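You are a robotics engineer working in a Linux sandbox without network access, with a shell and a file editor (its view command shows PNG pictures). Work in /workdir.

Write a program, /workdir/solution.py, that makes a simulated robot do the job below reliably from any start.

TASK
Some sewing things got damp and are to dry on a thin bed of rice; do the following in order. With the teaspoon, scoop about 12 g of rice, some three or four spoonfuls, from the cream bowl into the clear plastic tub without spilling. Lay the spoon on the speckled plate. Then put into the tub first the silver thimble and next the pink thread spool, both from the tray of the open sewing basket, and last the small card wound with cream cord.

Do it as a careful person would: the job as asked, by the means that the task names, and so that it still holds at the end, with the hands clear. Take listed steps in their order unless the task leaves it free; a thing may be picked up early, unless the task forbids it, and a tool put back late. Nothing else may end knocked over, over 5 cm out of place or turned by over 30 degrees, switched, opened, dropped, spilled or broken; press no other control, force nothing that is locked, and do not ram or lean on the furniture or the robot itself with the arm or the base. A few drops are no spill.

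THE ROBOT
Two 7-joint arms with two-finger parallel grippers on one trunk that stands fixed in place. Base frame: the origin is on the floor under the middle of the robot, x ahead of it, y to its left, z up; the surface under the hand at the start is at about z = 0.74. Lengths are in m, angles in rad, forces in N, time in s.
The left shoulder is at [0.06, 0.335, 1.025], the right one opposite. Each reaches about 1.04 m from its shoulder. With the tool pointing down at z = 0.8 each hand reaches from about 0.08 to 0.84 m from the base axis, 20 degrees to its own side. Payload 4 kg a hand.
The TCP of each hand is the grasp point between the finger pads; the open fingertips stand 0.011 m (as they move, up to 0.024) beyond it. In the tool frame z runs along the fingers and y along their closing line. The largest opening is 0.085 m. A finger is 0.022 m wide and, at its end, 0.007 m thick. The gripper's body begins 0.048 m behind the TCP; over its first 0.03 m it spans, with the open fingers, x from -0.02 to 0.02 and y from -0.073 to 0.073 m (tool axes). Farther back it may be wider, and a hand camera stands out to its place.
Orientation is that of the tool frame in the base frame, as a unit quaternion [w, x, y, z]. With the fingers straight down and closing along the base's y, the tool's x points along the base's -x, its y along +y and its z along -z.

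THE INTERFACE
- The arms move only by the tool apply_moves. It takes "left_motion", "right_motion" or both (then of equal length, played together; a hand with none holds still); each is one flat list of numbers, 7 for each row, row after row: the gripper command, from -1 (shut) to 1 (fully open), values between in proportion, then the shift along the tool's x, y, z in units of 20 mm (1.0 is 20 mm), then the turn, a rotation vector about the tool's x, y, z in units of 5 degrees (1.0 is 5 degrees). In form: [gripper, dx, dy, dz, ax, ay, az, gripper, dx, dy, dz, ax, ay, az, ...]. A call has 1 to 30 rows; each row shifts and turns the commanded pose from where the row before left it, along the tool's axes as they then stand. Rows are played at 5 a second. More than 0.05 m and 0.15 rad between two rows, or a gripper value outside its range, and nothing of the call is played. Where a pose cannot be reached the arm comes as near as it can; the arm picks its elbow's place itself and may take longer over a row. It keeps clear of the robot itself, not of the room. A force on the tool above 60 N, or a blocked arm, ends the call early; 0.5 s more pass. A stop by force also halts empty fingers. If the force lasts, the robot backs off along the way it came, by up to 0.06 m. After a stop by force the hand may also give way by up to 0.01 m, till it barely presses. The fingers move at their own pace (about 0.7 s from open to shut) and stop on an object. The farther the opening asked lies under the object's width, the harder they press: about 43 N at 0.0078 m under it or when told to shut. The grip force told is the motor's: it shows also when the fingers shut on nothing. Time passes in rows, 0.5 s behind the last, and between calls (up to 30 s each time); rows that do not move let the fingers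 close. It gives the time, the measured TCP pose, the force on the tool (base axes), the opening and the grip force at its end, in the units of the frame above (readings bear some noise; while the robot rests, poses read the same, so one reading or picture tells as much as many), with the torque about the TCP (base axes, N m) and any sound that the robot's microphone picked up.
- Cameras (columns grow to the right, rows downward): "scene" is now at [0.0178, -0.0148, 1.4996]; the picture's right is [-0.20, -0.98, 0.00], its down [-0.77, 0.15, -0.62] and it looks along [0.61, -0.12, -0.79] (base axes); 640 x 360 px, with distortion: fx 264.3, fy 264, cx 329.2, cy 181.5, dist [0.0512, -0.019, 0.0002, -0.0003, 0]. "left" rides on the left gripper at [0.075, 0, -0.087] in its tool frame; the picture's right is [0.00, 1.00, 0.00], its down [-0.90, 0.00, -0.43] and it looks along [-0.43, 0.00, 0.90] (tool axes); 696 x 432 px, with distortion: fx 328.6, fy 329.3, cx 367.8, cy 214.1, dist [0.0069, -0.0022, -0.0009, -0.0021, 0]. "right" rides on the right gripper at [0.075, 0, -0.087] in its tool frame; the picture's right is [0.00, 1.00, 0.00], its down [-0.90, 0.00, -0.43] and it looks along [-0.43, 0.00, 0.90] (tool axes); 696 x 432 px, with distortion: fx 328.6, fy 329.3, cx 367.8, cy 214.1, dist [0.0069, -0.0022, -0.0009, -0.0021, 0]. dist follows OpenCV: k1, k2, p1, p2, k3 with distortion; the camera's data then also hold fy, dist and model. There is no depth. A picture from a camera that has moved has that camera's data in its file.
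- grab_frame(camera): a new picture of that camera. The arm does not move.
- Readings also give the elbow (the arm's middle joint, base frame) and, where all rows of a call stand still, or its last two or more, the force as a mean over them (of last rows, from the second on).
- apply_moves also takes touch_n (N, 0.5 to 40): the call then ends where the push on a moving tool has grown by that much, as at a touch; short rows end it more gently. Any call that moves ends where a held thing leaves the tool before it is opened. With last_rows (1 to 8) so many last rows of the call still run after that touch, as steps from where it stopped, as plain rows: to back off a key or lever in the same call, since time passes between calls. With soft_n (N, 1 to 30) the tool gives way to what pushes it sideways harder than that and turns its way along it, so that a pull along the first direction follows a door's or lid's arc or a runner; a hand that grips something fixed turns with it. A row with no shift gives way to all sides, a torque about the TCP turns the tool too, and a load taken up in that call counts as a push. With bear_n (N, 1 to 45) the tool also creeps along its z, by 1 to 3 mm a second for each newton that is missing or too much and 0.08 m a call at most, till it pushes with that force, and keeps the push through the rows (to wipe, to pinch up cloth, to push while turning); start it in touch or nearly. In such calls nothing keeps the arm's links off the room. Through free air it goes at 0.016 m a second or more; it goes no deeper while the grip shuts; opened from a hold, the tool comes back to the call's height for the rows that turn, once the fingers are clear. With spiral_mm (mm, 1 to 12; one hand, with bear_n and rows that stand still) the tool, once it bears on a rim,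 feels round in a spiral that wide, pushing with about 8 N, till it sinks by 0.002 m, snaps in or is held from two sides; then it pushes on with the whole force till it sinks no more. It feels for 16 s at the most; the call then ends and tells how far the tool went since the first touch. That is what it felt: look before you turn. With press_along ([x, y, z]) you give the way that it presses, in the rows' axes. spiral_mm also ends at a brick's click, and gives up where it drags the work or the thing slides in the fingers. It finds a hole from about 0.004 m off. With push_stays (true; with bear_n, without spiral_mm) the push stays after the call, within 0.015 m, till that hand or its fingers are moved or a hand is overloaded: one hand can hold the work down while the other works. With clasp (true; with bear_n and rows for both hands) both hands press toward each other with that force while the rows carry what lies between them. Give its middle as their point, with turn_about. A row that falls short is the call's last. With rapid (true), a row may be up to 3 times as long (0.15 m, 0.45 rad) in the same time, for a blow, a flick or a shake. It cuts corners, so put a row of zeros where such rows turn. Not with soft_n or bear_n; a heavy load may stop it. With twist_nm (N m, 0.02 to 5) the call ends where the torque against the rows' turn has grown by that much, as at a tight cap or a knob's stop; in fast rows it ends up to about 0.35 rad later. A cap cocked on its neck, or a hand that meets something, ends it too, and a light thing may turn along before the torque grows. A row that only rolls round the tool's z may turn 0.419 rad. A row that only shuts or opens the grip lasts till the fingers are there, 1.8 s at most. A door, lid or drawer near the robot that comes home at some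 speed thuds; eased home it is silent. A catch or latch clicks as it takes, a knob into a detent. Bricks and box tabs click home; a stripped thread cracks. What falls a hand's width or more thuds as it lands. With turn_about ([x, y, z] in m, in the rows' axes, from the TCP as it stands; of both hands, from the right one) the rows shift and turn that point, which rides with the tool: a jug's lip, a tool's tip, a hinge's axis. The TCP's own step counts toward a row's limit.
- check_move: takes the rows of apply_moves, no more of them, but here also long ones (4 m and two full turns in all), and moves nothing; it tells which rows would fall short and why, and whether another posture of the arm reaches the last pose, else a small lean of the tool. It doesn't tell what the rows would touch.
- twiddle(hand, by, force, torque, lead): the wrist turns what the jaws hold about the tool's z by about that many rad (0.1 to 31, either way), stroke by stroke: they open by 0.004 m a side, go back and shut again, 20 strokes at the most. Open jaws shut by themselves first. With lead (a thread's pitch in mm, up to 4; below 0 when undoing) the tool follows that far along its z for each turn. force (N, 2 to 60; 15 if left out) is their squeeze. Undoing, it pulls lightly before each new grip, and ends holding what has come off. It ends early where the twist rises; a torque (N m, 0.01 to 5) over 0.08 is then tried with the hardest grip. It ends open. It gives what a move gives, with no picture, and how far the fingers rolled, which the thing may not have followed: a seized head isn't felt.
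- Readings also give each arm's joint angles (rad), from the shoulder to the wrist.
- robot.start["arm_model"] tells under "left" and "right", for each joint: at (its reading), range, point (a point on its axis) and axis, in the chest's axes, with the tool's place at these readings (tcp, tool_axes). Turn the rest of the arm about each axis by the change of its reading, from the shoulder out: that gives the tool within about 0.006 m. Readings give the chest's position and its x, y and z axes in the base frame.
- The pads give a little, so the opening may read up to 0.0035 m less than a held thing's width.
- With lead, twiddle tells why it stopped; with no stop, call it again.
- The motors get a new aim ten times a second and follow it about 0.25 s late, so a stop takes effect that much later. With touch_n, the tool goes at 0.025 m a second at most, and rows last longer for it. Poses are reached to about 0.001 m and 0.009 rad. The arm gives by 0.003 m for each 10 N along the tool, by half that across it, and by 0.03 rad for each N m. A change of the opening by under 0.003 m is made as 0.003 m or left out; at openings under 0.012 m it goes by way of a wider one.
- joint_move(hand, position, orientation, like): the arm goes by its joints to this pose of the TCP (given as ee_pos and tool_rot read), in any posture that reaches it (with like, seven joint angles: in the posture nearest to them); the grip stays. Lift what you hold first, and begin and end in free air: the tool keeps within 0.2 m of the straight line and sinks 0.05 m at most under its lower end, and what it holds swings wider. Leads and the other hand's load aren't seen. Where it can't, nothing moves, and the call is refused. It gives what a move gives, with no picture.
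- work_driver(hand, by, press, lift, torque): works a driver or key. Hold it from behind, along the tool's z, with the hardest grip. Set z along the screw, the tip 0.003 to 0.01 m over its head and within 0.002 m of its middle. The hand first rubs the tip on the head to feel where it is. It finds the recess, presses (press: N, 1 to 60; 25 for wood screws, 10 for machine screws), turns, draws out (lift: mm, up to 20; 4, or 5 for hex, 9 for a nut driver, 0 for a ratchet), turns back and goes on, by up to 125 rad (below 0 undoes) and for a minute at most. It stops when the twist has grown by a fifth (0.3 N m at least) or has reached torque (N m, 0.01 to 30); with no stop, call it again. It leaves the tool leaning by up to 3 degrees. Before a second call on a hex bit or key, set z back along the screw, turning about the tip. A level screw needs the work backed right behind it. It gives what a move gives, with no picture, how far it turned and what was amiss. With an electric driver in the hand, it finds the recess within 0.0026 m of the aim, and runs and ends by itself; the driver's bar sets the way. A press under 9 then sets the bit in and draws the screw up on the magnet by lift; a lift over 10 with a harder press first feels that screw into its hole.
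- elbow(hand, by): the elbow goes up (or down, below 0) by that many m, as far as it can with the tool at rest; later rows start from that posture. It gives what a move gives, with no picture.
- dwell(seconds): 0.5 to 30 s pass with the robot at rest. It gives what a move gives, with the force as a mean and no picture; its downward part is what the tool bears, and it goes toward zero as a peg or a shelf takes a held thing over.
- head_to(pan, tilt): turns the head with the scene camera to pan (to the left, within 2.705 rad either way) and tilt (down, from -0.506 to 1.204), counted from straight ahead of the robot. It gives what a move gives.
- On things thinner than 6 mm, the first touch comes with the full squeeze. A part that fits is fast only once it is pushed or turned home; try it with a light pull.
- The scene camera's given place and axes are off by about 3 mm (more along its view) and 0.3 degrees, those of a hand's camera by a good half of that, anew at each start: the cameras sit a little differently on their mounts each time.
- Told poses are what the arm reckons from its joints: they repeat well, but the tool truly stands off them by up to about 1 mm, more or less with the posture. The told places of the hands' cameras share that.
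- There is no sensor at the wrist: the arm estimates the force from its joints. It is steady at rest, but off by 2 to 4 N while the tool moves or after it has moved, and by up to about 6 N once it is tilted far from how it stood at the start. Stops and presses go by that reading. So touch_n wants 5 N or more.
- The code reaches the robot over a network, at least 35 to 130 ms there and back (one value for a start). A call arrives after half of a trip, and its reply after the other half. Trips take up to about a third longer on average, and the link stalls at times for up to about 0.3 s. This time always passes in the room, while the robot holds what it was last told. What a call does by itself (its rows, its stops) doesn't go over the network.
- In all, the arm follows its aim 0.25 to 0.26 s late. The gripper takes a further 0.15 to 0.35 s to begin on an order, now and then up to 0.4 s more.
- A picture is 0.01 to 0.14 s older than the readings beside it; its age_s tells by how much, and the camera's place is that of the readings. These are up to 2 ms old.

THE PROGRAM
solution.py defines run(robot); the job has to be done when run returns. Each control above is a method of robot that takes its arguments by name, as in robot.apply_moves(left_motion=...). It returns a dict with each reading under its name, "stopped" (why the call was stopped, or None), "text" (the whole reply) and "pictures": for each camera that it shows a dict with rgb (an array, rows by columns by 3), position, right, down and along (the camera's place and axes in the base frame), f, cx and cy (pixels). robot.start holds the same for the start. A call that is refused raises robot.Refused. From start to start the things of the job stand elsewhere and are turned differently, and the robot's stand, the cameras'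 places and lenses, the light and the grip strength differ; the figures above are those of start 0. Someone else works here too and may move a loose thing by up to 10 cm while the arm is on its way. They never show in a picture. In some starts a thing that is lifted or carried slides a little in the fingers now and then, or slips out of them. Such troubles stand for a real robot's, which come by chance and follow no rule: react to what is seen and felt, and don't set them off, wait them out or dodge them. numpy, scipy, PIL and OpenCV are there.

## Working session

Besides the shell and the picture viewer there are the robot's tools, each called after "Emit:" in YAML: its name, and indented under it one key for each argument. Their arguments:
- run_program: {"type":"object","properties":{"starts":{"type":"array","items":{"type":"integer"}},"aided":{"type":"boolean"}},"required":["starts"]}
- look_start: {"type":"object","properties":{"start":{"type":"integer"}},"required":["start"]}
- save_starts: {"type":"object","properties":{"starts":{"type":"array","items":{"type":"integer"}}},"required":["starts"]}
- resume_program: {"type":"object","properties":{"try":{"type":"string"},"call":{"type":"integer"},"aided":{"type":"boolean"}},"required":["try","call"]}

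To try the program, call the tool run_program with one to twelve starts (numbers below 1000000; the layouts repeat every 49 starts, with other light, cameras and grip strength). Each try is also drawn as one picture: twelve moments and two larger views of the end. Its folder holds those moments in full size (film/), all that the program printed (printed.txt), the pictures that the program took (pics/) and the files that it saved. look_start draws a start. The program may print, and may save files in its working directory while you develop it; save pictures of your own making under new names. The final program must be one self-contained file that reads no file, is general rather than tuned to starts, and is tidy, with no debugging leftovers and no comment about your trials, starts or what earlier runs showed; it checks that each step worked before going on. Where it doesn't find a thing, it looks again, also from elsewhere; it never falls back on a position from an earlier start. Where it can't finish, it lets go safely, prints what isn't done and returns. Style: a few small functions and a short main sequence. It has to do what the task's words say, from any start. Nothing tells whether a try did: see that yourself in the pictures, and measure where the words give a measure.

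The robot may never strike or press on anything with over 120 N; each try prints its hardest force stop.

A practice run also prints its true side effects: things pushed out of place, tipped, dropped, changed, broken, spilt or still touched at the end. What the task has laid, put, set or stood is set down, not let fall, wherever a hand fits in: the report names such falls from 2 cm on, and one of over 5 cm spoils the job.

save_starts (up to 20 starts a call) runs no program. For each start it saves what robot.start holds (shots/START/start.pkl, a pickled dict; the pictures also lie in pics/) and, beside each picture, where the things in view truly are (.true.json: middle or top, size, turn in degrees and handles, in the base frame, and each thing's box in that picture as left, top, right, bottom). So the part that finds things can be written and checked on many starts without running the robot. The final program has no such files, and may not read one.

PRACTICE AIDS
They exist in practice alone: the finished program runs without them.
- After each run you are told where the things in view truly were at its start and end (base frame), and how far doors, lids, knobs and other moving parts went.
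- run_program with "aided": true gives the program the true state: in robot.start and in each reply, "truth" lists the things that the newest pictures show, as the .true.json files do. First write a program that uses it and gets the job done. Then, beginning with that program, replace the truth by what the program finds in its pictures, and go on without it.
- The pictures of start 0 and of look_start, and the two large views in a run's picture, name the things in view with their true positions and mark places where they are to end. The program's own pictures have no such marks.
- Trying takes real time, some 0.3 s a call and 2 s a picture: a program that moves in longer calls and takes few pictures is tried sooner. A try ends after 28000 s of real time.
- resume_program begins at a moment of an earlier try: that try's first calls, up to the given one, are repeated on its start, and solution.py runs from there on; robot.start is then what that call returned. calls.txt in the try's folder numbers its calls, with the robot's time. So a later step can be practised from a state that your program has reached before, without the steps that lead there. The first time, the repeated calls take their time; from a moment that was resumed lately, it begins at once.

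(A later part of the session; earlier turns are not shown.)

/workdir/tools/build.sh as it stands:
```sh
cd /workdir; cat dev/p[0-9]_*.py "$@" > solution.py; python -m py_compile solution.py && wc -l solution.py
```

```bash
cd /workdir && cat dev/p5*.py dev/p6*.py; cat dev/hook.py
```

```text
# ---------------------------------------------------------------- an arm

class Arm:
    def __init__(self, robot, side, room):
        self.robot, self.side, self.room = robot, side, room
        self.command, self.picture = 1.0, None
        self.held = self.grip = None        # name of the held thing, the hand's pose in that thing's frame
        self.note(robot.start)

    def note(self, reply):
        self.pose = frame(reply[self.side + "_ee_pos"])
        self.pose[:3, :3] = Rotation.from_quat(np.roll(reply[self.side + "_tool_rot"], -1)).as_matrix()
        self.opening, self.elbow, self.joints = [reply[f"{self.side}_{key}"] for key in ("finger_gap", "elbow", "joint angles")]

    def unfold(self, goal):
        """Goes by the joints to goal, in the posture that the arm works in."""
        self.play(self.rows([raised(self.pose, max(1.11 - self.pose[2, 3], 0))], 0.04, 0.13))
        turn = np.roll(Rotation.from_matrix(goal[:3, :3]).as_quat(), 1)
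        self.note(self.robot.joint_move(hand=self.side, position=goal[:3, 3].tolist(), orientation=turn.tolist(), like=POSTURES[self.side]))

    def look(self):
        self.picture = prepared(self.robot.grab_frame(camera=self.side)["pictures"][self.side], self.pose, self.opening)
        return self.picture

    def rows(self, poses, step, turn):
        rows, last = [], self.pose
        for pose in poses:
            spin = turn_between(last, pose)
            count = int(max(gap_between(last, pose) / step, np.linalg.norm(spin) / turn)) + 1
            shift = (pose[:3, 3] - last[:3, 3]) / count
            rows += [[self.command, *(shift @ blend(last, pose, k / count)[:3, :3] / 0.02), *np.degrees(spin / count) / 5]
                     for k in range(count)]
            last = pose
        return np.array(rows)

    def play(self, rows, **stops):
        """Whether the rows ran to their end. The left arm goes in short stretches, to keep its elbow off the wall."""
        stretch = 8 if self.side == "left" and not stops else 30
        for first in range(0, len(rows), stretch):
            reply = self.robot.apply_moves(**{self.side + "_motion": rows[first:first + stretch].ravel().tolist()}, **stops)
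            self.note(reply)
            if self.held and self.opening < 0.001:
                self.room.lose(self.held, (*(self.pose @ inverse(self.grip))[:2, 3], TABLE))
                name, self.held = self.held, None
                raise Trouble(f"the {name} slipped out")
            if self.held and self.opening < WIDTHS[self.held] / 2:
                self.room.looks[self.held] = None      # it has turned in the fingers
            if reply["stopped"]:
                return False
            if self.elbow[1] > 0.39:
                self.note(self.robot.elbow(hand=self.side, by=0.1))
        return True

    def follow(self, poses, step=0.04, turn=0.13):
        if not self.play(self.rows(poses, step, turn)) or gap_between(self.pose, poses[-1]) > 0.008:
            raise Trouble(f"the {self.side} arm was held up")

    def feel(self, goal):
        """Moves towards goal until it touches something."""
        self.play(self.rows([goal], 0.004, 0.05), touch_n=6)

    def fingers(self, opening):
        self.command, self.held = float(np.clip(opening / 0.0425 - 1, -1, 1)), None
        self.play(np.array([[self.command, 0, 0, 0, 0, 0, 0]]))

    def boxes(self):
        return hand_boxes(self.opening, apply(inverse(self.grip), BODIES[self.held]) if self.held else np.zeros((0, 3)))

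    def in_reach(self, pose):
        """By the wrist's place, which also has to stay off the table and off the wall on the left."""
        wrist = apply(pose, (0, 0, -HAND_LENGTH))
        return (0.31 < np.linalg.norm(wrist - SHOULDERS[self.side]) < ARM_SPAN and wrist[2] > TABLE + 0.15
                and wrist[1] < max(pose[1, 3], 0.36) + 0.003)

    def sweep(self, a, b):
        """Poses from a to b, turning the way that the wrist allows."""
        first, last = [wrap(np.degrees(np.arctan2(p[0, 1], -p[1, 1])), LEAST_YAW[self.side]) for p in (a, b)]
        count = int(max(gap_between(a, b) / 0.036, abs(last - first) / 14)) + 1
        return [pinned(frame(yaw=first + part * (last - first)) @ blend(frame(yaw=-first) @ a, frame(yaw=-last) @ b, part),
                       (0, 0, 0), blend(a, b, part)[:3, 3]) for part in np.arange(1, count + 1) / count]

    def route(self, goal):
        """The lowest way to goal that is clear of everything."""
        boxes, cloud, ends = self.boxes(), self.room.cloud(self.held), (self.pose, goal)

        def clear(poses):
            return all(map(self.in_reach, poses)) and all(clearance(pose, boxes, cloud) >= 0.025 for pose in poses)

        for height in np.arange(min(self.pose[2, 3], goal[2, 3], 1.14), 1.15, 0.025):
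            a, b = [raised(end, max(height - end[2, 3], 0)) for end in ends]
            if min(clearance(end, boxes, cloud) for end in (a, b)) >= 0.025:
                straight = self.sweep(a, b)
                vias = (frame(detour) @ straight[len(straight) // 2] for detour in DETOURS)
                for way in itertools.chain([straight], (self.sweep(a, via) + self.sweep(via, b) for via in vias if clear([via]))):
                    if clear(way[2::4]) and clear(way):
                        return [a, *way, goal]
        return None

    def passes_check(self, poses):
        poses = [poses[k] for k in sorted(set(np.linspace(0, len(poses) - 1, 28).round().astype(int)))]
        return "every row is in reach" in self.robot.check_move(**{self.side + "_motion": self.rows(poses, 9, 9).ravel().tolist()})

    def ranked(self, options, ignored, enough, least):
        """The options that are in reach: those with enough clearance in their order, then the others by their clearance."""
        boxes, cloud, tight = self.boxes(), self.room.cloud(self.held, ignored), []
        for option in options:
            if all(map(self.in_reach, option)):
                space = min(clearance(pose, boxes, cloud) for pose in option)
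                if space >= enough:
                    yield option
                elif space >= least:
                    tight.append((space, option))
        yield from (option for _, option in sorted(tight, key=lambda pair: -pair[0]))

    def begin(self, options, ignored=None, enough=0.012, least=0.002, pace=1.0):
        """Goes to the start of the best option (a list of poses) that can be done, and returns that option."""
        if abs(self.joints[0]) > 2 and pace == 1:
            self.unfold(raised(RESTS[self.side], 1.11 - RESTS[self.side][2, 3]))
        for option in itertools.islice(self.ranked(options, ignored, enough, least), 12):
            way = self.route(option[0])
            if way and self.passes_check(way + option[1:]):
                self.follow(way, 0.04 * pace, 0.13 * pace)
                return option
        raise NoRoom(f"the {self.side} hand has no room")

    def go(self, goal):
        self.begin([[goal]])


# ---------------------------------------------------------------- looking for things

STATIONS = {"left": (360, [(0.42, 0.33), (0.5, 0.24), (0.62, 0.26), (0.76, 0.26)]),
            "right": (90, [(0.38, -0.02), (0.6, -0.02), (0.6, -0.26), (0.38, -0.22), (0.42, -0.5)])}
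RESTS = {"left": hand((0.6, 0.35, 1.09), 360, 15), "right": hand((0.55, -0.33, 1.02), 0, 15)}


def overhead(point, yaw):
    """The hand pose whose camera is at that point and looks straight down."""
    return pinned(hand((0, 0, 0), yaw, 25), LENS, point)


def yaws_near(yaw, step=15):
    return sorted(range(0, 360, step), key=lambda other: abs(wrap(other - yaw)))


def rest(arm):
    if gap_between(arm.pose, RESTS[arm.side]) > 0.01:
        arm.go(RESTS[arm.side])


def tour(arm, shift=(0, 0)):
    """Pairs of pictures of the arm's side of the table."""
    yaw, stations = STATIONS[arm.side]
    poses = [overhead((*np.add(station, shift), 1.2), yaw) @ frame((0, side, 0)) for station in stations for side in (-0.02, 0.02)]
    if not arm.room.overview:
        arm.unfold(poses[0])
    pictures = []
    for pose in poses:
        arm.go(pose)
        pictures.append(arm.look())
    return pictures


def survey(left, right):
    """Finds the things of the job and the clutter round them, from other places too if need be."""
    room = left.room
    for shift in ((0, 0), (0.04, -0.04), (-0.03, -0.02)):
        basket = tour(left, shift)
        rest(left)
        table = tour(right, shift)
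        room.places, room.overview, room.clutter = {}, (basket + table)[::2], clutter(basket + table)
        for name in ("bowl", "tub", "plate", "spoon", "card", "glass"):
            room.find(name, table[::2], (0.55, -0.2, TABLE), 0.42)
        if room.find("tray", basket[::2], (0.66, 0.3, TABLE + 0.07), 0.2):
            room.places["thimble"] = room.places["spool"] = room.places["tray"]
            room.lost = {"thimble", "spool"}
        missing = set(BODIES) - set(room.places) - {"glass"}
        if not missing:
            return
    raise Trouble("not found: " + ", ".join(sorted(missing)))


def views(arm, point):
    """Pictures from three places round that point."""
    pictures = []
    for offset in ((-0.06, 0.065, 0), (-0.015, 0, 0), (-0.06, -0.065, 0)):
        with contextlib.suppress(NoRoom):
            options = [[overhead(apply(frame(point, yaw), offset), yaw)] for yaw in yaws_near(heading(arm.pose))]
            arm.begin(options, enough=0.025, least=0.02, pace=0.4 if arm.held else 1)
            pictures.append(arm.look())
    return pictures


def look_for(arm, name):
    """Searches the table and the vessels near the thing's last place, the likeliest first, and then farther afield."""
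    room = arm.room
    last = np.array([*room.places[name][:2, 3], TABLE])
    sites = [(0.03, None, last, 0.125)]
    for vessel, (floor, radius) in VESSELS.items():
        distance = np.linalg.norm(room.places[vessel][:2, 3] - last[:2]) - radius
        if name in FALLEN and distance < 0.15:
            sites.append((distance, vessel, room.places[vessel][:3, 3] + (0, 0, floor), radius))
    sites += [(1, None, last + offset, 0.2) for offset in [(0, 0, 0), *DETOURS[-8::2]]]
    for _, vessel, middle, reach in sorted(sites, key=lambda site: site[0]):
        if room.find(name, views(arm, middle + (0, 0, max(0.24, 1.6 * reach))), middle, reach, vessel):
            return
    room.doubts = []
    raise Trouble(f"the {name} is not to be seen")


def approach(arm, name, options, **how):
    """Begins the best option (hand poses in the thing's frame), sees from there where the thing is, returns the poses."""
    room, steady = arm.room, False
    if name in room.lost:
        look_for(arm, name)
    for _ in range(4):
        before = room.places[name]
        option = arm.begin([[before @ pose for pose in option] for option in options], **how)
        if room.confirm(name, arm.look()) or steady:
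            return [room.places[name] @ inverse(before) @ pose for pose in option]
        look_for(arm, name)
        steady = gap_between(before, room.places[name]) < 0.005
    raise Trouble(f"the {name} could not be made out from close by")


def check_laid(arm, name, look, vessel):
    """Makes sure that the thing is in the vessel, seen from here or from round about, or at least not beside it."""
    room, place = arm.room, arm.room.places[name][:3, 3]
    for get_pictures in (lambda: [arm.look()], lambda: views(arm, place + (0, 0, 0.22))):
        pictures = get_pictures()
        if sureness(look, *search(pictures, SHAPES[look], frame(place), 0.03, count=4)[0]) > 1:
            return
    room.looks[name] = name
    if room.find(name, pictures, (*place[:2], TABLE), 0.15):
        raise Trouble(f"the {name} is beside the {vessel}")
    print(f"The {name} was set down, but it cannot be made out in the {vessel}.")


# ---------------------------------------------------------------- picking up and setting down

WIDTHS = {"spoon": 0.008, "thimble": 0.018, "spool": 0.029, "card": 0.06}
BITES = {"thimble": 0.01, "spool": 0.02, "card": 0.013}     # height of the fingertips over the thing's foot


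def grasp(name, yaw, lean, along=0.0):
    """A hand pose in the thing's frame."""
    height = BITES.get(name, 0.011 * abs(np.sin(np.radians(lean))) + 0.0007)
    return frame(yaw=yaw) @ pinned(hand((0, 0, 0), 0, lean), (0, 0, tip_depth(WIDTHS[name])), (along, 0, height))


def pick(arm, name, grasps, **how):
    arm.fingers(WIDTHS[name] + 0.014)
    options = [[raised(pose, 0.05), raised(pose, 0.02), pose] for pose in grasps]
    try:
        above, near, goal = approach(arm, name, options, ignored=name, **how)
    except NoRoom:
        arm.room.doubt(name)
        raise
    arm.follow([near])
    arm.feel(goal if name in BITES else raised(goal, -0.003))
    if gap_between(arm.pose, goal) < 0.005:
        arm.fingers(0)
    if abs(arm.opening - WIDTHS[name]) > 0.004:
        arm.fingers(WIDTHS[name] + 0.014)
        arm.follow([above])
        arm.room.doubt(name)
        raise Trouble(f"the {name} was missed")
    arm.held, arm.grip = name, inverse(arm.room.places[name]) @ arm.pose
    if name in BITES:
        arm.grip = frame(yaw=-heading(arm.grip)) @ arm.grip
    arm.follow([raised(goal, 0.05)], step=0.015)


def landing(arm, place, height=0.06):
    return [raised(place @ arm.grip, rise) for rise in (height, 0.025, 0)]


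def set_down(arm, poses, press=0.004):
    """Lowers the held thing until it touches, lets go and draws back; after too early a touch it tries a little to the side."""
    above, near, goal = poses
    for tries, nudge in enumerate(((0, 0, 0), (0, -0.004, 0), (-0.004, 0, 0), (0.004, 0, 0), (0, 0.004, 0), (0, 0, 0))):
        arm.follow([frame(nudge) @ near], step=0.015)
        arm.feel(frame(nudge) @ raised(goal, -press))
        if arm.pose[2, 3] < goal[2, 3] + 0.006 + 0.002 * tries:
            break
    else:
        arm.follow([above], step=0.015)
        raise Trouble(f"something is in the way of the {arm.held}")
    goal = frame(nudge) @ goal
    arm.room.places[arm.held] = goal @ inverse(arm.grip)
    if arm.room.looks[arm.held] != arm.held:
        arm.room.lost.add(arm.held)
    arm.fingers(arm.opening + 0.007)
    arm.follow([raised(goal, 0.03)], step=0.01)
    arm.follow([frame(nudge) @ above])


def put_on_table(arm, near, yaws, next_grasp=None):
    """Sets the held thing down on a free spot, where it can be taken with next_grasp if that is given."""
    places = (place for place in arm.room.free_places(arm.held, near, yaws)
              if next_grasp is None or any(arm.ranked([[place @ next_grasp]], None, 0.02, 0.02)))
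    set_down(arm, arm.begin((landing(arm, place, 0.04) for place in places), enough=0.025))


def hand_over(giver, taker, grip):
    """In the air, the taker takes the giver's thing with that grip."""
    name, goal, back = giver.held, giver.pose @ inverse(giver.grip) @ grip, frame((0, 0, -0.05))
    taker.fingers(WIDTHS[name] + 0.014)
    taker.go(goal @ back)
    taker.follow([goal], step=0.01)
    taker.fingers(0)
    taken = abs(taker.opening - WIDTHS[name]) < 0.004
    if taken:
        taker.held, taker.grip = name, grip
    empty = giver if taken else taker
    empty.fingers(WIDTHS[name] + 0.014)
    empty.follow([empty.pose @ back], step=0.01)
    if not taken:
        giver.room.looks[name] = None
        raise Trouble(f"the {name} did not change hands")


# ---------------------------------------------------------------- the rice

# The spoon's tip through the bowl: ahead of the bowl's middle, over the table, and how steeply it points down.
STROKE = [(0.03, 0.1, 0), (-0.03, 0.09, 58), (-0.03, 0.04, 60), (-0.025, 0.025, 58), (-0.015, 0.015, 52), (0, 0.014, 44),
          (0.02, 0.015, 38), (0.035, 0.019, 31.5), (0.045, 0.026, 26.5), (0.053, 0.036, 21), (0.056, 0.05, 14.5),
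          (0.052, 0.07, 5), (0.04, 0.085, 0)]
GRAMS_PER_MM2 = 0.00315
FROM_BEHIND = grasp("spoon", 0, 25, -0.02)


def spoon_at(arm, tip, turn):
    return pinned(turn, TIP, tip) @ arm.grip


def put_spoon_aside(arm):
    put_on_table(arm, RESTS["right"][:3, 3], (-30, -60, 0, 30, 60), FROM_BEHIND)


def pick_spoon(arm):
    """Picks the spoon up from behind, or else any way that there is room for; if it lay in rice, that is tipped back."""
    others = [grasp("spoon", yaw, lean, along * (1 if yaw == 0 else -1))
              for along in (-0.015, 0.005, -0.035, -0.052) for lean in (10, 25, 0, -15, 35) for yaw in (0, 180)]
    pick(arm, "spoon", [FROM_BEHIND, *others], enough=0.009)
    for vessel in ("bowl", "tub"):
        if arm.room.looks["spoon"] in FALLEN["spoon", vessel]:
            pour(arm, vessel, (0, 0))


def turn_over(left, right):
    """The left hand takes the upturned spoon by its end and rolls it over, and the right hand takes it back."""
    if right.held:
        right.go(frame((0.42, -0.1, 1.05), -90) @ right.grip)
        hand_over(right, left, UPTURNED @ pinned(frame(roll=180) @ hand((0, 0, 0), 0, 90), (0, 0, tip_depth(0.008)), (-0.052, 0, 0.0012)))
        left.grip, left.room.looks["spoon"] = inverse(UPTURNED) @ left.grip, None
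        left.follow([left.pose @ frame(yaw=-angle * np.sign(left.joints[6])) for angle in (90, 180)])
    hand_over(left, right, raised(FROM_BEHIND, -0.006))
    left.unfold(RESTS["left"])


def take_spoon(left, right):
    """Gets hold of the spoon from behind and right side up; if it does not lie right for that, it is first laid in the open."""
    for _ in range(9):
        from_behind = right.held and gap_between(right.grip, FROM_BEHIND) < 0.005 and np.linalg.norm(turn_between(right.grip, FROM_BEHIND)) < 0.05
        if from_behind and right.room.looks["spoon"] == "spoon":
            return
        if left.held or from_behind and right.room.looks["spoon"] == "upturned spoon":
            turn_over(left, right)
        elif right.held:
            put_spoon_aside(right)
        else:
            rest(left)
            pick_spoon(right)
    raise Trouble("the spoon could not be taken properly")


def scoop(arm, heading_wanted, dip):
    """Fills the spoon; tilting it to the sides and forward by dip then leaves the loose grains in the bowl."""
    options = [[frame(yaw=yaw) @ spoon_at(arm, (x, 0, z), frame(pitch=pitch)) for x, z, pitch in STROKE]
               for yaw in yaws_near(heading_wanted)]
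    poses = approach(arm, "bowl", options, ignored="bowl")
    arm.follow(poses[1:3], step=0.02)
    level = poses[-1] @ inverse(arm.grip)
    shake = [level @ frame(pitch=pitch, roll=roll) @ arm.grip for pitch, roll in ((0, 10), (0, -10), (-5, 0), (dip, 0), (0, 0))]
    arm.follow(poses[3:] + shake, step=0.006, turn=0.05)


def tipping(arm, place, yaw, aside):
    """Hand poses that tip the spoon out over that place, over its tip or somewhat aside of it."""
    tilts = ((0, 0.09), (10, 0.07), (25, 0.052), (45, 0.038), (68 + abs(aside) / 4, 0.033))
    return [spoon_at(arm, np.add(place, (0, 0, z)), frame(yaw=yaw + aside, pitch=tilt) @ frame(yaw=-aside)) for tilt, z in tilts]


def pour(arm, vessel, place):
    yaws = yaws_near(heading(inverse(arm.room.places[vessel]) @ arm.pose))
    options = [tipping(arm, (*place, 0.03 * (vessel == "bowl")), yaw, aside) for yaw in yaws for aside in (0, -25, 25, -45, 45)]
    poses = approach(arm, vessel, options, enough=0.007, pace=0.4)
    arm.follow(poses[1:], step=0.008, turn=0.07)
    arm.room.spoonfuls += vessel == "tub"
    arm.follow(poses[-2::-1])


def look_into_tub(arm):
    """A picture of the tub's floor, taken with the hand rolled so that the spoon does not hide it."""
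    options = [[pinned(frame(yaw=yaw, roll=roll) @ hand((0, 0, 0), 0, 25), LENS, (0, 0, 0.24))]
               for yaw in yaws_near(heading(arm.pose)) for roll in (25, -25)]
    approach(arm, "tub", options)
    return arm.picture


def fill_tub(left, arm):
    """Spoons rice onto the barest part of the tub's floor until there is enough."""
    room, along, grams = arm.room, -0.025, 0
    while room.spoonfuls < 7:
        if room.spoonfuls:
            picture = look_into_tub(arm)
            cover = rice_cover(picture, room.places["tub"])
            grams, along = cover.sum() * GRAMS_PER_MM2, (np.convolve(cover.sum(0), np.hanning(55), "valid").argmin() - 25) / 1000
            if room.spoonfuls >= 3 and grams > 10.8:
                return
            if arm.held and np.linalg.norm(bowl_shift([picture], arm.pose @ inverse(arm.grip))) > 0.012:
                room.looks["spoon"] = None
        take_spoon(left, arm)
        scoop(arm, (75 if along > 0 else -50) + heading(room.places["tub"]), 11 if grams < 8.6 else 22)
        pour(arm, "tub", (0.004, along))
    raise Trouble("there is too little rice in the tub")


def lay_spoon(left, arm):
    take_spoon(left, arm)
    options = [landing(arm, frame((0, 0, 0.008), yaw), 0.11) for yaw in yaws_near(heading(arm.pose), 30)]
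    set_down(arm, approach(arm, "plate", options, enough=0.01))
    check_laid(arm, "spoon", "laid spoon", "plate")


# ---------------------------------------------------------------- the sewing things

SLOTS = {"thimble": (-0.018, 0.036), "spool": (0.02, 0.036), "card": (0.0, -0.016)}


def bring_over(left, name):
    """The right hand does not reach the tray, nor the left one the tub: the thing changes hands on the table."""
    if not left.held:
        pick(left, name, [grasp(name, yaw, lean) for lean in (0, 10, -10, 20, -20) for yaw in yaws_near(60)], enough=0.01)
    put_on_table(left, np.array([0.46, 0.08]), yaws_near(heading(left.pose), 30))


def put_in_tub(left, right, name):
    room = right.room
    if left.held or room.places[name][1, 3] > 0.16:
        rest(right)
        bring_over(left, name)
    rest(left)
    if not right.held:
        yaws = sorted((0, 180), key=lambda yaw: abs(wrap(yaw + heading(room.places[name])))) if name == "card" else yaws_near(0)
        pick(right, name, [grasp(name, yaw, 25, -0.008 * (name == "card")) for yaw in yaws])
    poses = landing(right, frame((*SLOTS[name], 0.009)), 0.07)
    _, *poses = approach(right, "tub", [[frame((-0.08, 0, 0.04)) @ poses[0], *poses]], ignored="tub", least=0)
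    right.follow(poses[:1])
    set_down(right, poses, press=0)
    check_laid(right, name, room.looks[name] or name, "tub")


# ---------------------------------------------------------------- the job

def attempt(robot, step, *arguments):
    """Whether the step worked, at the sixth try at the latest."""
    for _ in range(6):
        try:
            step(*arguments)
            return True
        except (Trouble, robot.Refused) as trouble:
            print(f"Trouble: {trouble}.")
    return False


def clear_hand(arm):
    if arm.held:
        put_on_table(arm, arm.pose[:3, 3], yaws_near(heading(arm.pose), 30))
    rest(arm)


def run(robot):
    room = Room()
    left, right = Arm(robot, "left", room), Arm(robot, "right", room)
    steps = [("finding the things", survey, left, right), ("rice into the tub", fill_tub, left, right),
             ("spoon onto the plate", lay_spoon, left, right), *((f"{name} into the tub", put_in_tub, left, right, name) for name in SLOTS)]
    while steps and attempt(robot, *steps[0][1:]):
        steps.pop(0)
    for arm in (left, right):
        attempt(robot, clear_hand, arm)
    if steps:
        print("Not done: " + ", ".join(step[0] for step in steps) + ".")


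# ======== practice hook
import pickle, traceback, time as _time
NAMES={'bowl':'cereal bowl','tub':'notions tub','plate':'plate','glass':'drinking glass','spoon':'teaspoon','card':'card of piping cord','spool':'thread spool','thimble':'thimble','tray':'notions tray'}
KNOWN={};COUNT=itertools.count();CLOCK=[0.0];LOG=open('log.txt','w')
def log(*a):
    print('%6.1f'%CLOCK[0],*a,file=LOG,flush=True)
def mm(v): return '('+' '.join('%.0f'%(1000*x) for x in v)+')'
OTHER=[]
def learn(truth):
    for t in truth or []:
        k=t['name']
        if k not in NAMES.values() and k not in('starch can','steam iron','elastic roll'): continue
        if k=='thread spool':
            if not OTHER or any(np.linalg.norm(np.array(t['centre'])-o)<0.015 for o in OTHER): continue
        old=KNOWN.get(k);KNOWN[k]=t
        held=[NAMES[a.held] for a in ARMS if a.held]
        if old and k not in held and (np.linalg.norm(np.array(t['centre'])-old['centre'])>0.003 or abs(old.get('tilt',0)-t.get('tilt',0))>5):
            log('MOVED',k,mm(old['centre']),'->',mm(t['centre']),'yaw',t.get('yaw'),'tilt',t.get('tilt'))
        if k in('cereal bowl','notions tub','drinking glass') and not OTHER:
            off=np.array(t['centre'])-{'cereal bowl':(.59,-.2,0),'notions tub':(.77,-.18,0),'drinking glass':(.405,-.178,0)}[k];off[2]=0
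            OTHER[:]=[off+(.65,.275,.825),off+(.605,.362,.825)]
ARMS=[];STACK=[]
_init=Arm.__init__
def __init__(s,*a): ARMS.append(s);_init(s,*a)
Arm.__init__=__init__
_note=Arm.note
def note(s,r):
    _note(s,r);CLOCK[0]=r['time']
    extra=[l[:90] for l in r['text'].split('\n') if l.startswith(('heard','stopped','the ')) ]
    log('  ',s.side[0],mm(s.pose[:3,3]),'yaw %.0f'%heading(s.pose),'gap',s.opening,'elb',mm(r[s.side+'_elbow']),'q',np.round(r[s.side+'_joint angles'],1).tolist(),extra or '')
Arm.note=note
import sys as _sys
def look(s):
    r=s.robot.grab_frame(camera=s.side);pic=r['pictures'][s.side];learn(r.get('truth'))
    tag='_'.join(STACK[-1]) if STACK else 'x';n=next(COUNT)
    pickle.dump(dict(pic=pic,truth=r.get('truth'),known=dict(KNOWN),pose=s.pose,opening=s.opening,tag=tag,places=dict(s.room.places),held=s.held,grip=s.grip),open('v%02d_%s.pkl'%(n,tag),'wb'))
    t=KNOWN.get(NAMES.get(s.held))
    if t:
        S=s.pose@inverse(s.grip);want=apply(S,(0,0,{'spoon':.007,'thimble':.0105,'spool':.015,'card':.015}[s.held]))
        log('INHAND',n,s.held,'off',mm((t['centre']-want)@S[:3,:3]),'tilt',t.get('tilt'),'vs %.0f'%np.degrees(np.arccos(min(1,S[2,2]))))
    s.picture=prepared(pic,s.pose,s.opening);return s.picture
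Arm.look=look
def err(room,name):
    t=KNOWN.get(NAMES[name])
    if not t or name not in room.places: return ''
    p=room.places[name];per=SHAPES[name]['period']
    if room.looks[name]!=name: return '%s %s y%.0f/%s tilt %s'%(room.looks[name],mm(apply(p,(0,0,.013))-t['centre']),heading(p),t['yaw'],t.get('tilt'))
    return mm(p[:2,3]-t['centre'][:2])+(' %.0f'%((heading(p)-t['yaw']+(90 if name in('tub','tray') else 0)+per/2)%per-per/2) if per else '')
_confirm,_find=Room.confirm,Room.find
def fit_of(s,name,pictures):
    sh=SHAPES[s.looks[name]];return refine(pictures,sh,s.places[name]@inverse(sh['seat']),.008,.4)[0]
def confirm(s,name,picture):
    fit=fit_of(s,name,[picture]);ok=_confirm(s,name,picture);log('CONFIRM',name,ok,'%.2f'%fit,err(s,name));return ok
def find(s,name,pictures,*a):
    t=_time.process_time();ok=_find(s,name,pictures,*a);log('FIND',name,ok,'%.2f'%fit_of(s,name,pictures) if ok else a[2:],err(s,name),'cpu %.0f'%(_time.process_time()-t));return ok
Room.confirm,Room.find=confirm,find
_check=Arm.passes_check
def passes_check(s,p):
    ok=_check(s,p)
    if not ok: log('CHECKFAIL',mm(p[-1][:3,3]),'%.0f'%heading(p[-1]))
    return ok
Arm.passes_check=passes_check
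def traced(name,quiet=False):
    f=globals()[name]
    def g(*a,**k):
        words=[x.replace(' ','') for x in a if isinstance(x,str)]
        if not quiet: log('>>',name,*words)
        STACK.append([name]+words)
        try: r=f(*a,**k)
        except Trouble as e:
            if name in('pick',): log('TROUBLE',name,e)
            raise
        finally: STACK.pop()
        if isinstance(r,(float,bool)): log('<<',name,round(r,4))
        if name=='bowl_shift': log('<< spoon_slide',mm(r),np.linalg.norm(r).round(4))
        if name=='rice_cover': log('<< rice mm2',r.sum(),'g %.1f'%(r.sum()*GRAMS_PER_MM2))
        return r
    globals()[name]=g
for _n in ('survey','look_for','pick','scoop','pour','lay_spoon','put_in_tub','put_on_table','turn_over'): traced(_n)
for _n in ('look_into_tub','check_laid','bowl_shift','rice_cover'): traced(_n,True)
def print(*a,file=None,**k):
    import builtins
    if file is None: log('PRINT',*a)
    else: builtins.print(*a,file=file,**k)
_run=run
def run(robot):
    learn(robot.start.get('truth'));learn(robot.start.get('truth'))
    try: _run(robot);log('END')
    except Exception as e:
        log('EXC',traceback.format_exc()[-500:])
        for a in ARMS:
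            if a.command<0:
                try:
                    a.held=None;a.look();a.fingers(.085);a.follow(a.sweep(a.pose,overhead((*a.pose[:2,3],1.15),heading(a.pose))));a.look()
                except Exception as e: log('EXC2',e)
```

```bash
cd /workdir && sh tools/build.sh dev/hook.py && python -m pyflakes solution.py 2>/dev/null | head; cat tools/sum.py; ls runs | tail -3; df -h /workdir | tail -1
```

```text
1085 solution.py
import sys,re,glob
for d in sorted(sum([glob.glob(a) for a in sys.argv[1:]],[])):
    out=[];last=None
    for l in open(d+'/log.txt'):
        t,_,r=l.strip().partition(' ');r=r.strip();m=None
        if r.startswith('<< rice'): m='g'+r.split()[-1]
        elif r.startswith('<< spoon_slide'): m='s%d'%(1000*float(r.split()[-1]))
        elif r.startswith('<< check_laid 0'): m='UNSEEN'
        elif r.startswith('PRINT'): m='[%d %s]'%(float(t),r[6:].replace('Trouble: the ','')[:28])
        elif r.startswith('>> put_on_table'): m='aside'
        elif r.startswith('>> lay_spoon'): m='|'
        elif r.startswith('CONFIRM') and 'False' in r: m='?'+r.split()[1]+r.split()[3][1:]
        elif r.startswith('FIND') and 'False' in r: m='nofind:'+r.split()[1]
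        elif r.startswith('CHECKFAIL'): m='cf'
        elif r.startswith('EXC'): m='EXC'
        elif 'heard' in r: m='thud'
        if m:
            if m==last: out[-1]+='+'
            else: out.append(m)
            last=m
    print(d.split('start')[1],' '.join(out)[:420])
027_start46
027_start47
027_start48
/dev/vda        252G  5.9G   76G   8% /
```

Emit:
run_program:
  starts: [34,20,47,48,18,52,55,58]
  aided: true

```text
start 34: the program ran to its end; ended at 374 s after 255 calls; force stops 0; side effects: none; picture: runs/028_start34/film.png
truly, at the start (base frame, m): teaspoon middle [0.359, -0.039, 0.747], turned 36.0 degrees; cereal bowl middle [0.64, -0.2, 0.774], turned 90.0 degrees; notions tub middle [0.82, -0.18, 0.765], turned 90.0 degrees; plate middle [0.451, -0.503, 0.753], turned -4.0 degrees; thread spool middle [0.835, 0.35, 0.825], turned 90.0 degrees; card of piping cord middle [0.544, -0.03, 0.755], turned 11.0 degrees; starch can cap middle [0.548, 0.342, 0.864], turned 100.0 degrees; steam iron middle [0.71, 0.169, 0.863], turned -81.0 degrees; drinking glass middle [0.455, -0.178, 0.814], turned 90.0 degrees; starch can middle [0.548, 0.342, 0.803], turned 100.0 degrees; thread spool middle [0.7, 0.275, 0.825], turned 90.0 degrees; steam iron cord middle [0.478, 0.272, 0.749]; thread spool middle [0.655, 0.362, 0.825], turned 90.0 degrees; notions tray middle [0.74, 0.319, 0.821], turned 90.0 degrees; sewing basket middle [0.74, 0.319, 0.784], turned 90.0 degrees; elastic roll middle [0.815, 0.272, 0.824], turned 90.0 degrees
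truly, at the end (base frame, m): teaspoon middle [0.45, -0.506, 0.754], turned -60.0 degrees; cereal bowl middle [0.64, -0.2, 0.774], turned 90.0 degrees; notions tub middle [0.816, -0.18, 0.765], turned 93.0 degrees; plate middle [0.451, -0.503, 0.753], turned -4.0 degrees; thread spool middle [0.834, -0.148, 0.76], turned 94.0 degrees; card of piping cord middle [0.821, -0.194, 0.764], turned 4.0 degrees; starch can cap middle [0.548, 0.342, 0.864], turned 100.0 degrees; sewing basket lid middle [0.74, 0.461, 0.914], turned to 108.0 degrees (shut 0.0, open 108.0); thread spool middle [0.655, 0.362, 0.825], turned 90.0 degrees; drinking glass middle [0.455, -0.178, 0.814], turned 90.0 degrees; thread spool middle [0.7, 0.275, 0.825], turned 90.0 degrees; starch can middle [0.548, 0.342, 0.803], turned 100.0 degrees; notions tray middle [0.74, 0.319, 0.821], turned 90.0 degrees; steam iron middle [0.71, 0.169, 0.863], turned -81.0 degrees; steam iron heat dial middle [0.713, 0.169, 0.828], turned to 0.0 degrees (shut 0.0, open 270.0); steam iron plug middle [0.38, 0.507, 0.875], turned 0.0 degrees
truly, parts that move: sewing basket lid turns from 0 (shut) to 108 (open) degrees: 108 at the start, 108 to 108 on the way, 108 at the end; steam iron heat dial turns from 0 (shut) to 270 (open) degrees: 0 at the start, 0 to 0 on the way, 0 at the end; basket handle turns from -116 (shut) to 116 (open) degrees: 116 at the start, 116 to 116 on the way, 116 at the end

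start 20: the program ran to its end; ended at 395 s after 264 calls; force stops 0; side effects: none; picture: runs/028_start20/film.png
truly, at the start (base frame, m): teaspoon middle [0.356, -0.082, 0.747], turned 97.0 degrees; cereal bowl middle [0.64, -0.15, 0.774], turned 90.0 degrees; notions tub middle [0.82, -0.13, 0.765], turned 90.0 degrees; plate middle [0.413, -0.5, 0.753], turned -86.0 degrees; thread spool middle [0.835, 0.4, 0.825], turned 90.0 degrees; card of piping cord middle [0.529, 0.102, 0.755], turned -156.0 degrees; starch can cap middle [0.548, 0.392, 0.864], turned 100.0 degrees; drinking glass middle [0.455, -0.128, 0.814], turned 90.0 degrees; steam iron middle [0.71, 0.219, 0.863], turned -81.0 degrees; starch can middle [0.548, 0.392, 0.803], turned 100.0 degrees; steam iron cord middle [0.478, 0.322, 0.749]; thread spool middle [0.7, 0.325, 0.825], turned 90.0 degrees; thread spool middle [0.655, 0.412, 0.825], turned 90.0 degrees; notions tray middle [0.74, 0.369, 0.821], turned 90.0 degrees; steam iron plug middle [0.38, 0.557, 0.875], turned 0.0 degrees; sewing basket middle [0.74, 0.369, 0.784], turned 90.0 degrees
truly, at the end (base frame, m): teaspoon middle [0.412, -0.502, 0.753], turned -90.0 degrees; cereal bowl middle [0.64, -0.15, 0.774], turned 90.0 degrees; notions tub middle [0.817, -0.121, 0.765], turned 92.0 degrees; plate middle [0.413, -0.5, 0.753], turned -86.0 degrees; thread spool middle [0.839, -0.088, 0.761], turned 91.0 degrees; card of piping cord middle [0.821, -0.134, 0.764], turned -178.0 degrees; starch can cap middle [0.548, 0.392, 0.864], turned 100.0 degrees; sewing basket lid middle [0.74, 0.511, 0.914], turned to 108.0 degrees (shut 0.0, open 108.0); thread spool middle [0.655, 0.412, 0.825], turned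 90.0 degrees; thread spool middle [0.7, 0.325, 0.825], turned 90.0 degrees; steam iron middle [0.71, 0.219, 0.863], turned -81.0 degrees; starch can middle [0.548, 0.392, 0.803], turned 100.0 degrees; notions tray middle [0.74, 0.369, 0.821], turned 90.0 degrees; drinking glass middle [0.455, -0.128, 0.814], turned 90.0 degrees; steam iron heat dial middle [0.713, 0.219, 0.828], turned to 0.0 degrees (shut 0.0, open 270.0); elastic roll middle [0.815, 0.322, 0.824], turned 90.0 degrees
truly, parts that move: sewing basket lid turns from 0 (shut) to 108 (open) degrees: 108 at the start, 108 to 108 on the way, 108 at the end; steam iron heat dial turns from 0 (shut) to 270 (open) degrees: 0 at the start, 0 to 0 on the way, 0 at the end; basket handle turns from -116 (shut) to 116 (open) degrees: 116 at the start, 116 to 116 on the way, 116 at the end

start 47: the program ran to its end; ended at 356 s after 248 calls; force stops 0; side effects: none; picture: runs/028_start47/film.png
truly, at the start (base frame, m): teaspoon middle [0.331, -0.051, 0.747], turned -167.0 degrees; cereal bowl middle [0.59, -0.2, 0.774], turned 90.0 degrees; notions tub middle [0.77, -0.18, 0.765], turned 90.0 degrees; plate middle [0.4, -0.473, 0.753], turned 100.0 degrees; thimble middle [0.725, 0.375, 0.82], turned 90.0 degrees; thread spool middle [0.785, 0.35, 0.825], turned 90.0 degrees; card of piping cord middle [0.488, -0.029, 0.755], turned 29.0 degrees; drinking glass middle [0.405, -0.178, 0.814], turned 90.0 degrees; starch can cap middle [0.498, 0.342, 0.864], turned 100.0 degrees; steam iron middle [0.66, 0.169, 0.863], turned -81.0 degrees; steam iron cord middle [0.428, 0.272, 0.749]; starch can middle [0.498, 0.342, 0.803], turned 100.0 degrees; thread spool middle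 [0.65, 0.275, 0.825], turned 90.0 degrees; thread spool middle [0.605, 0.362, 0.825], turned 90.0 degrees; notions tray middle [0.69, 0.319, 0.821], turned 90.0 degrees; sewing basket middle [0.69, 0.319, 0.784], turned 90.0 degrees
truly, at the end (base frame, m): teaspoon middle [0.4, -0.474, 0.754], turned -90.0 degrees; cereal bowl middle [0.59, -0.2, 0.774], turned 90.0 degrees; notions tub middle [0.768, -0.172, 0.765], turned 92.0 degrees; plate middle [0.4, -0.473, 0.753], turned 100.0 degrees; thimble middle [0.748, -0.129, 0.758], turned -173.0 degrees; thread spool middle [0.791, -0.137, 0.761], turned 96.0 degrees; card of piping cord middle [0.77, -0.186, 0.764], turned -179.0 degrees; sewing basket lid middle [0.69, 0.461, 0.914], turned to 108.0 degrees (shut 0.0, open 108.0); starch can cap middle [0.498, 0.342, 0.864], turned 100.0 degrees; thread spool middle [0.605, 0.362, 0.825], turned 90.0 degrees; thread spool middle [0.65, 0.275, 0.825], turned 90.0 degrees; notions tray middle [0.69, 0.319, 0.821], turned 90.0 degrees; drinking glass middle [0.405, -0.178, 0.814], turned 90.0 degrees; starch can middle [0.498, 0.342, 0.803], turned 100.0 degrees; steam iron middle [0.66, 0.169, 0.863], turned -81.0 degrees; elastic roll middle [0.765, 0.272, 0.824], turned 90.0 degrees
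truly, parts that move: sewing basket lid turns from 0 (shut) to 108 (open) degrees: 108 at the start, 108 to 108 on the way, 108 at the end; steam iron heat dial turns from 0 (shut) to 270 (open) degrees: 0 at the start, 0 to 0 on the way, 0 at the end; basket handle turns from -116 (shut) to 116 (open) degrees: 116 at the start, 116 to 116 on the way, 116 at the end

start 48: the program ran to its end; ended at 359 s after 258 calls; force stops 0; side effects: none; picture: runs/028_start48/film.png
truly, at the start (base frame, m): teaspoon middle [0.388, 0.0, 0.747], turned -23.0 degrees; cereal bowl middle [0.64, -0.2, 0.774], turned 90.0 degrees; notions tub middle [0.82, -0.18, 0.765], turned 90.0 degrees; plate middle [0.473, -0.555, 0.753], turned -174.0 degrees; thread spool middle [0.835, 0.35, 0.825], turned 90.0 degrees; card of piping cord middle [0.564, -0.056, 0.755], turned 83.0 degrees; starch can cap middle [0.548, 0.342, 0.864], turned 100.0 degrees; steam iron middle [0.71, 0.169, 0.863], turned -81.0 degrees; drinking glass middle [0.455, -0.178, 0.814], turned 90.0 degrees; starch can middle [0.548, 0.342, 0.803], turned 100.0 degrees; steam iron cord middle [0.478, 0.272, 0.749]; thread spool middle [0.7, 0.275, 0.825], turned 90.0 degrees; thread spool middle [0.655, 0.362, 0.825], turned 90.0 degrees; notions tray middle [0.74, 0.319, 0.821], turned 90.0 degrees; sewing basket middle [0.74, 0.319, 0.784], turned 90.0 degrees; steam iron plug middle [0.38, 0.507, 0.875], turned 0.0 degrees
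truly, at the end (base frame, m): teaspoon middle [0.475, -0.555, 0.753], turned -60.0 degrees; cereal bowl middle [0.64, -0.2, 0.774], turned 90.0 degrees; notions tub middle [0.815, -0.171, 0.765], turned 93.0 degrees; plate middle [0.473, -0.555, 0.753], turned -174.0 degrees; thread spool middle [0.835, -0.139, 0.761], turned 88.0 degrees; card of piping cord middle [0.811, -0.187, 0.765], turned -176.0 degrees; starch can cap middle [0.548, 0.342, 0.864], turned 100.0 degrees; sewing basket lid middle [0.74, 0.461, 0.914], turned to 108.0 degrees (shut 0.0, open 108.0); thread spool middle [0.655, 0.362, 0.825], turned 90.0 degrees; drinking glass middle [0.455, -0.178, 0.814], turned 90.0 degrees; thread spool middle [0.7, 0.275, 0.825], turned 90.0 degrees; starch can middle [0.548, 0.342, 0.803], turned 100.0 degrees; notions tray middle [0.74, 0.319, 0.821], turned 90.0 degrees; steam iron middle [0.71, 0.169, 0.863], turned -81.0 degrees; steam iron heat dial middle [0.713, 0.169, 0.828], turned to 0.0 degrees (shut 0.0, open 270.0); steam iron plug middle [0.38, 0.507, 0.875], turned 0.0 degrees
truly, parts that move: sewing basket lid turns from 0 (shut) to 108 (open) degrees: 108 at the start, 108 to 108 on the way, 108 at the end; steam iron heat dial turns from 0 (shut) to 270 (open) degrees: 0 at the start, 0 to 0 on the way, 0 at the end; basket handle turns from -116 (shut) to 116 (open) degrees: 116 at the start, 116 to 116 on the way, 116 at the end

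start 18: the program ran to its end; ended at 526 s after 338 calls; force stops 0; side effects: none; picture: runs/028_start18/film.png
truly, at the start (base frame, m): teaspoon middle [0.331, -0.106, 0.747], turned 179.0 degrees; cereal bowl middle [0.54, -0.2, 0.774], turned 90.0 degrees; notions tub middle [0.72, -0.18, 0.765], turned 90.0 degrees; plate middle [0.35, -0.483, 0.753], turned 167.0 degrees; thimble middle [0.675, 0.375, 0.82], turned 90.0 degrees; thread spool middle [0.735, 0.35, 0.825], turned 90.0 degrees; card of piping cord middle [0.418, -0.006, 0.755], turned 88.0 degrees; starch can cap middle [0.448, 0.342, 0.864], turned 100.0 degrees; steam iron middle [0.61, 0.168, 0.863], turned -81.0 degrees; thread spool middle [0.6, 0.275, 0.825], turned 90.0 degrees; drinking glass middle [0.355, -0.178, 0.814], turned 90.0 degrees; starch can middle [0.448, 0.342, 0.803], turned 100.0 degrees; thread spool middle [0.555, 0.362, 0.825], turned 90.0 degrees; steam iron cord middle [0.378, 0.272, 0.749]; notions tray middle [0.64, 0.319, 0.821], turned 90.0 degrees; sewing basket lid middle [0.64, 0.46, 0.914], turned to 108.0 degrees (shut 0.0, open 108.0)
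truly, at the end (base frame, m): teaspoon middle [0.347, -0.48, 0.754], turned -120.0 degrees; cereal bowl middle [0.54, -0.2, 0.774], turned 90.0 degrees; notions tub middle [0.717, -0.176, 0.765], turned 93.0 degrees; plate middle [0.35, -0.483, 0.753], turned 167.0 degrees; thimble middle [0.693, -0.144, 0.757], turned 180.0 degrees; thread spool middle [0.739, -0.144, 0.761], turned 89.0 degrees; card of piping cord middle [0.714, -0.192, 0.762], turned -176.0 degrees; sewing basket lid middle [0.64, 0.46, 0.914], turned to 108.0 degrees (shut 0.0, open 108.0); starch can cap middle [0.448, 0.342, 0.864], turned 100.0 degrees; thread spool middle [0.555, 0.362, 0.825], turned 90.0 degrees; thread spool middle [0.6, 0.275, 0.825], turned 90.0 degrees; notions tray middle [0.64, 0.319, 0.821], turned 90.0 degrees; elastic roll middle [0.715, 0.272, 0.824], turned 90.0 degrees; steam iron middle [0.61, 0.168, 0.863], turned -81.0 degrees; steam iron heat dial middle [0.613, 0.169, 0.828], turned to 0.0 degrees (shut 0.0, open 270.0); sewing basket middle [0.64, 0.319, 0.784], turned 90.0 degrees
truly, parts that move: sewing basket lid turns from 0 (shut) to 108 (open) degrees: 108 at the start, 108 to 108 on the way, 108 at the end; steam iron heat dial turns from 0 (shut) to 270 (open) degrees: 0 at the start, 0 to 0 on the way, 0 at the end; basket handle turns from -116 (shut) to 116 (open) degrees: 116 at the start, 116 to 116 on the way, 116 at the end

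start 52: the program ran to its end; ended at 359 s after 257 calls; force stops 0; side effects: none; picture: runs/028_start52/film.png
truly, at the start (base frame, m): teaspoon middle [0.34, -0.069, 0.747], turned 17.0 degrees; cereal bowl middle [0.59, -0.2, 0.774], turned 90.0 degrees; notions tub middle [0.77, -0.18, 0.765], turned 90.0 degrees; plate middle [0.38, -0.468, 0.753], turned -31.0 degrees; thimble middle [0.725, 0.375, 0.82], turned 90.0 degrees; thread spool middle [0.785, 0.35, 0.825], turned 90.0 degrees; card of piping cord middle [0.482, 0.0, 0.755], turned 166.0 degrees; starch can cap middle [0.498, 0.342, 0.864], turned 100.0 degrees; steam iron middle [0.66, 0.168, 0.863], turned -81.0 degrees; thread spool middle [0.65, 0.275, 0.825], turned 90.0 degrees; drinking glass middle [0.405, -0.178, 0.814], turned 90.0 degrees; starch can middle [0.498, 0.342, 0.803], turned 100.0 degrees; thread spool middle [0.605, 0.362, 0.825], turned 90.0 degrees; steam iron cord middle [0.428, 0.272, 0.749]; notions tray middle [0.69, 0.319, 0.821], turned 90.0 degrees; sewing basket lid middle [0.69, 0.46, 0.914], turned to 108.0 degrees (shut 0.0, open 108.0)
truly, at the end (base frame, m): teaspoon middle [0.381, -0.463, 0.756], turned -90.0 degrees; cereal bowl middle [0.59, -0.2, 0.774], turned 90.0 degrees; notions tub middle [0.768, -0.178, 0.765], turned 91.0 degrees; plate middle [0.38, -0.468, 0.753], turned -31.0 degrees; thimble middle [0.755, -0.134, 0.756], turned 161.0 degrees; thread spool middle [0.788, -0.14, 0.762], turned 111.0 degrees; card of piping cord middle [0.766, -0.194, 0.763], turned -180.0 degrees; sewing basket lid middle [0.69, 0.46, 0.914], turned to 108.0 degrees (shut 0.0, open 108.0); starch can cap middle [0.498,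 0.342, 0.864], turned 100.0 degrees; thread spool middle [0.605, 0.362, 0.825], turned 90.0 degrees; thread spool middle [0.65, 0.275, 0.825], turned 90.0 degrees; notions tray middle [0.69, 0.319, 0.821], turned 90.0 degrees; drinking glass middle [0.405, -0.178, 0.814], turned 90.0 degrees; starch can middle [0.498, 0.342, 0.803], turned 100.0 degrees; steam iron middle [0.66, 0.168, 0.863], turned -81.0 degrees; elastic roll middle [0.765, 0.272, 0.824], turned 90.0 degrees
truly, parts that move: sewing basket lid turns from 0 (shut) to 108 (open) degrees: 108 at the start, 108 to 108 on the way, 108 at the end; steam iron heat dial turns from 0 (shut) to 270 (open) degrees: 0 at the start, 0 to 0 on the way, 0 at the end; basket handle turns from -116 (shut) to 116 (open) degrees: 116 at the start, 116 to 116 on the way, 116 at the end

start 55: the program ran to its end; ended at 423 s after 287 calls; force stops 0; side effects: none; picture: runs/028_start55/film.png
truly, at the start (base frame, m): teaspoon middle [0.287, -0.047, 0.747], turned 109.0 degrees; cereal bowl middle [0.54, -0.2, 0.774], turned 90.0 degrees; notions tub middle [0.72, -0.18, 0.765], turned 90.0 degrees; plate middle [0.376, -0.399, 0.753], turned -90.0 degrees; thimble middle [0.675, 0.375, 0.82], turned 90.0 degrees; thread spool middle [0.735, 0.35, 0.825], turned 90.0 degrees; card of piping cord middle [0.394, -0.022, 0.755], turned -34.0 degrees; starch can cap middle [0.448, 0.342, 0.864], turned 100.0 degrees; steam iron middle [0.61, 0.169, 0.863], turned -81.0 degrees; drinking glass middle [0.355, -0.178, 0.814], turned 90.0 degrees; thread spool middle [0.6, 0.275, 0.825], turned 90.0 degrees; starch can middle [0.448, 0.342, 0.803], turned 100.0 degrees; thread spool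 middle [0.555, 0.362, 0.825], turned 90.0 degrees; steam iron cord middle [0.378, 0.272, 0.749]; notions tray middle [0.64, 0.319, 0.821], turned 90.0 degrees; elastic roll middle [0.715, 0.272, 0.824], turned 90.0 degrees
truly, at the end (base frame, m): teaspoon middle [0.377, -0.399, 0.754], turned -90.0 degrees; cereal bowl middle [0.54, -0.2, 0.774], turned 90.0 degrees; notions tub middle [0.719, -0.171, 0.765], turned 90.0 degrees; plate middle [0.376, -0.399, 0.753], turned -90.0 degrees; thimble middle [0.703, -0.12, 0.757], turned -169.0 degrees; thread spool middle [0.739, -0.138, 0.761], turned 89.0 degrees; card of piping cord middle [0.718, -0.184, 0.765], turned 0.0 degrees; sewing basket lid middle [0.64, 0.461, 0.914], turned to 108.0 degrees (shut 0.0, open 108.0); starch can cap middle [0.448, 0.342, 0.864], turned 100.0 degrees; thread spool middle [0.555, 0.362, 0.825], turned 90.0 degrees; thread spool middle [0.6, 0.275, 0.825], turned 90.0 degrees; notions tray middle [0.64, 0.319, 0.821], turned 90.0 degrees; elastic roll middle [0.715, 0.272, 0.824], turned 90.0 degrees; steam iron middle [0.61, 0.169, 0.863], turned -81.0 degrees; steam iron heat dial middle [0.613, 0.169, 0.828], turned to 0.0 degrees (shut 0.0, open 270.0); sewing basket middle [0.64, 0.319, 0.784], turned 90.0 degrees
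truly, parts that move: sewing basket lid turns from 0 (shut) to 108 (open) degrees: 108 at the start, 108 to 108 on the way, 108 at the end; steam iron heat dial turns from 0 (shut) to 270 (open) degrees: 0 at the start, 0 to 0 on the way, 0 at the end; basket handle turns from -116 (shut) to 116 (open) degrees: 116 at the start, 116 to 116 on the way, 116 at the end

start 58: the program ran to its end; ended at 125 s after 105 calls; force stops 0; side effects: drawer teaspoon is still touched; picture: runs/028_start58/film.png
truly, at the start (base frame, m): teaspoon middle [0.289, -0.041, 0.747], turned -77.0 degrees; cereal bowl middle [0.59, -0.2, 0.774], turned 90.0 degrees; notions tub middle [0.77, -0.18, 0.765], turned 90.0 degrees; plate middle [0.359, -0.496, 0.753], turned 175.0 degrees; thimble middle [0.725, 0.375, 0.82], turned 90.0 degrees; thread spool middle [0.785, 0.35, 0.825], turned 90.0 degrees; card of piping cord middle [0.495, 0.018, 0.755], turned 79.0 degrees; drinking glass middle [0.405, -0.178, 0.814], turned 90.0 degrees; steam iron middle [0.66, 0.169, 0.863], turned -81.0 degrees; starch can cap middle [0.498, 0.342, 0.864], turned 100.0 degrees; thread spool middle [0.65, 0.275, 0.825], turned 90.0 degrees; starch can middle [0.498, 0.342, 0.803], turned 100.0 degrees; steam iron cord middle [0.428, 0.272, 0.749]; thread spool middle [0.605, 0.362, 0.825], turned 90.0 degrees; notions tray middle [0.69, 0.319, 0.821], turned 90.0 degrees
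truly, at the end (base frame, m): teaspoon middle [0.726, -0.152, 1.089], turned -46.0 degrees; cereal bowl middle [0.59, -0.2, 0.774], turned 90.0 degrees; notions tub middle [0.77, -0.18, 0.765], turned 90.0 degrees; plate middle [0.359, -0.496, 0.753], turned 175.0 degrees; thimble middle [0.725, 0.375, 0.82], turned 90.0 degrees; thread spool middle [0.785, 0.35, 0.825], turned 90.0 degrees; card of piping cord middle [0.495, 0.018, 0.755], turned 79.0 degrees; sewing basket lid middle [0.69, 0.461, 0.914], turned to 108.0 degrees (shut 0.0, open 108.0); starch can cap middle [0.498, 0.342, 0.864], turned 100.0 degrees; thread spool middle [0.605, 0.362, 0.825], turned 90.0 degrees; thread spool middle [0.65, 0.275, 0.825], turned 90.0 degrees; notions tray middle [0.69, 0.319, 0.821], turned 90.0 degrees; starch can middle [0.498, 0.342, 0.803], turned 100.0 degrees; steam iron middle [0.66, 0.169, 0.863], turned -81.0 degrees; elastic roll middle [0.765, 0.272, 0.824], turned 90.0 degrees; sewing basket middle [0.69, 0.319, 0.784], turned 90.0 degrees
truly, parts that move: sewing basket lid turns from 0 (shut) to 108 (open) degrees: 108 at the start, 108 to 108 on the way, 108 at the end; steam iron heat dial turns from 0 (shut) to 270 (open) degrees: 0 at the start, 0 to 0 on the way, 0 at the end
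```

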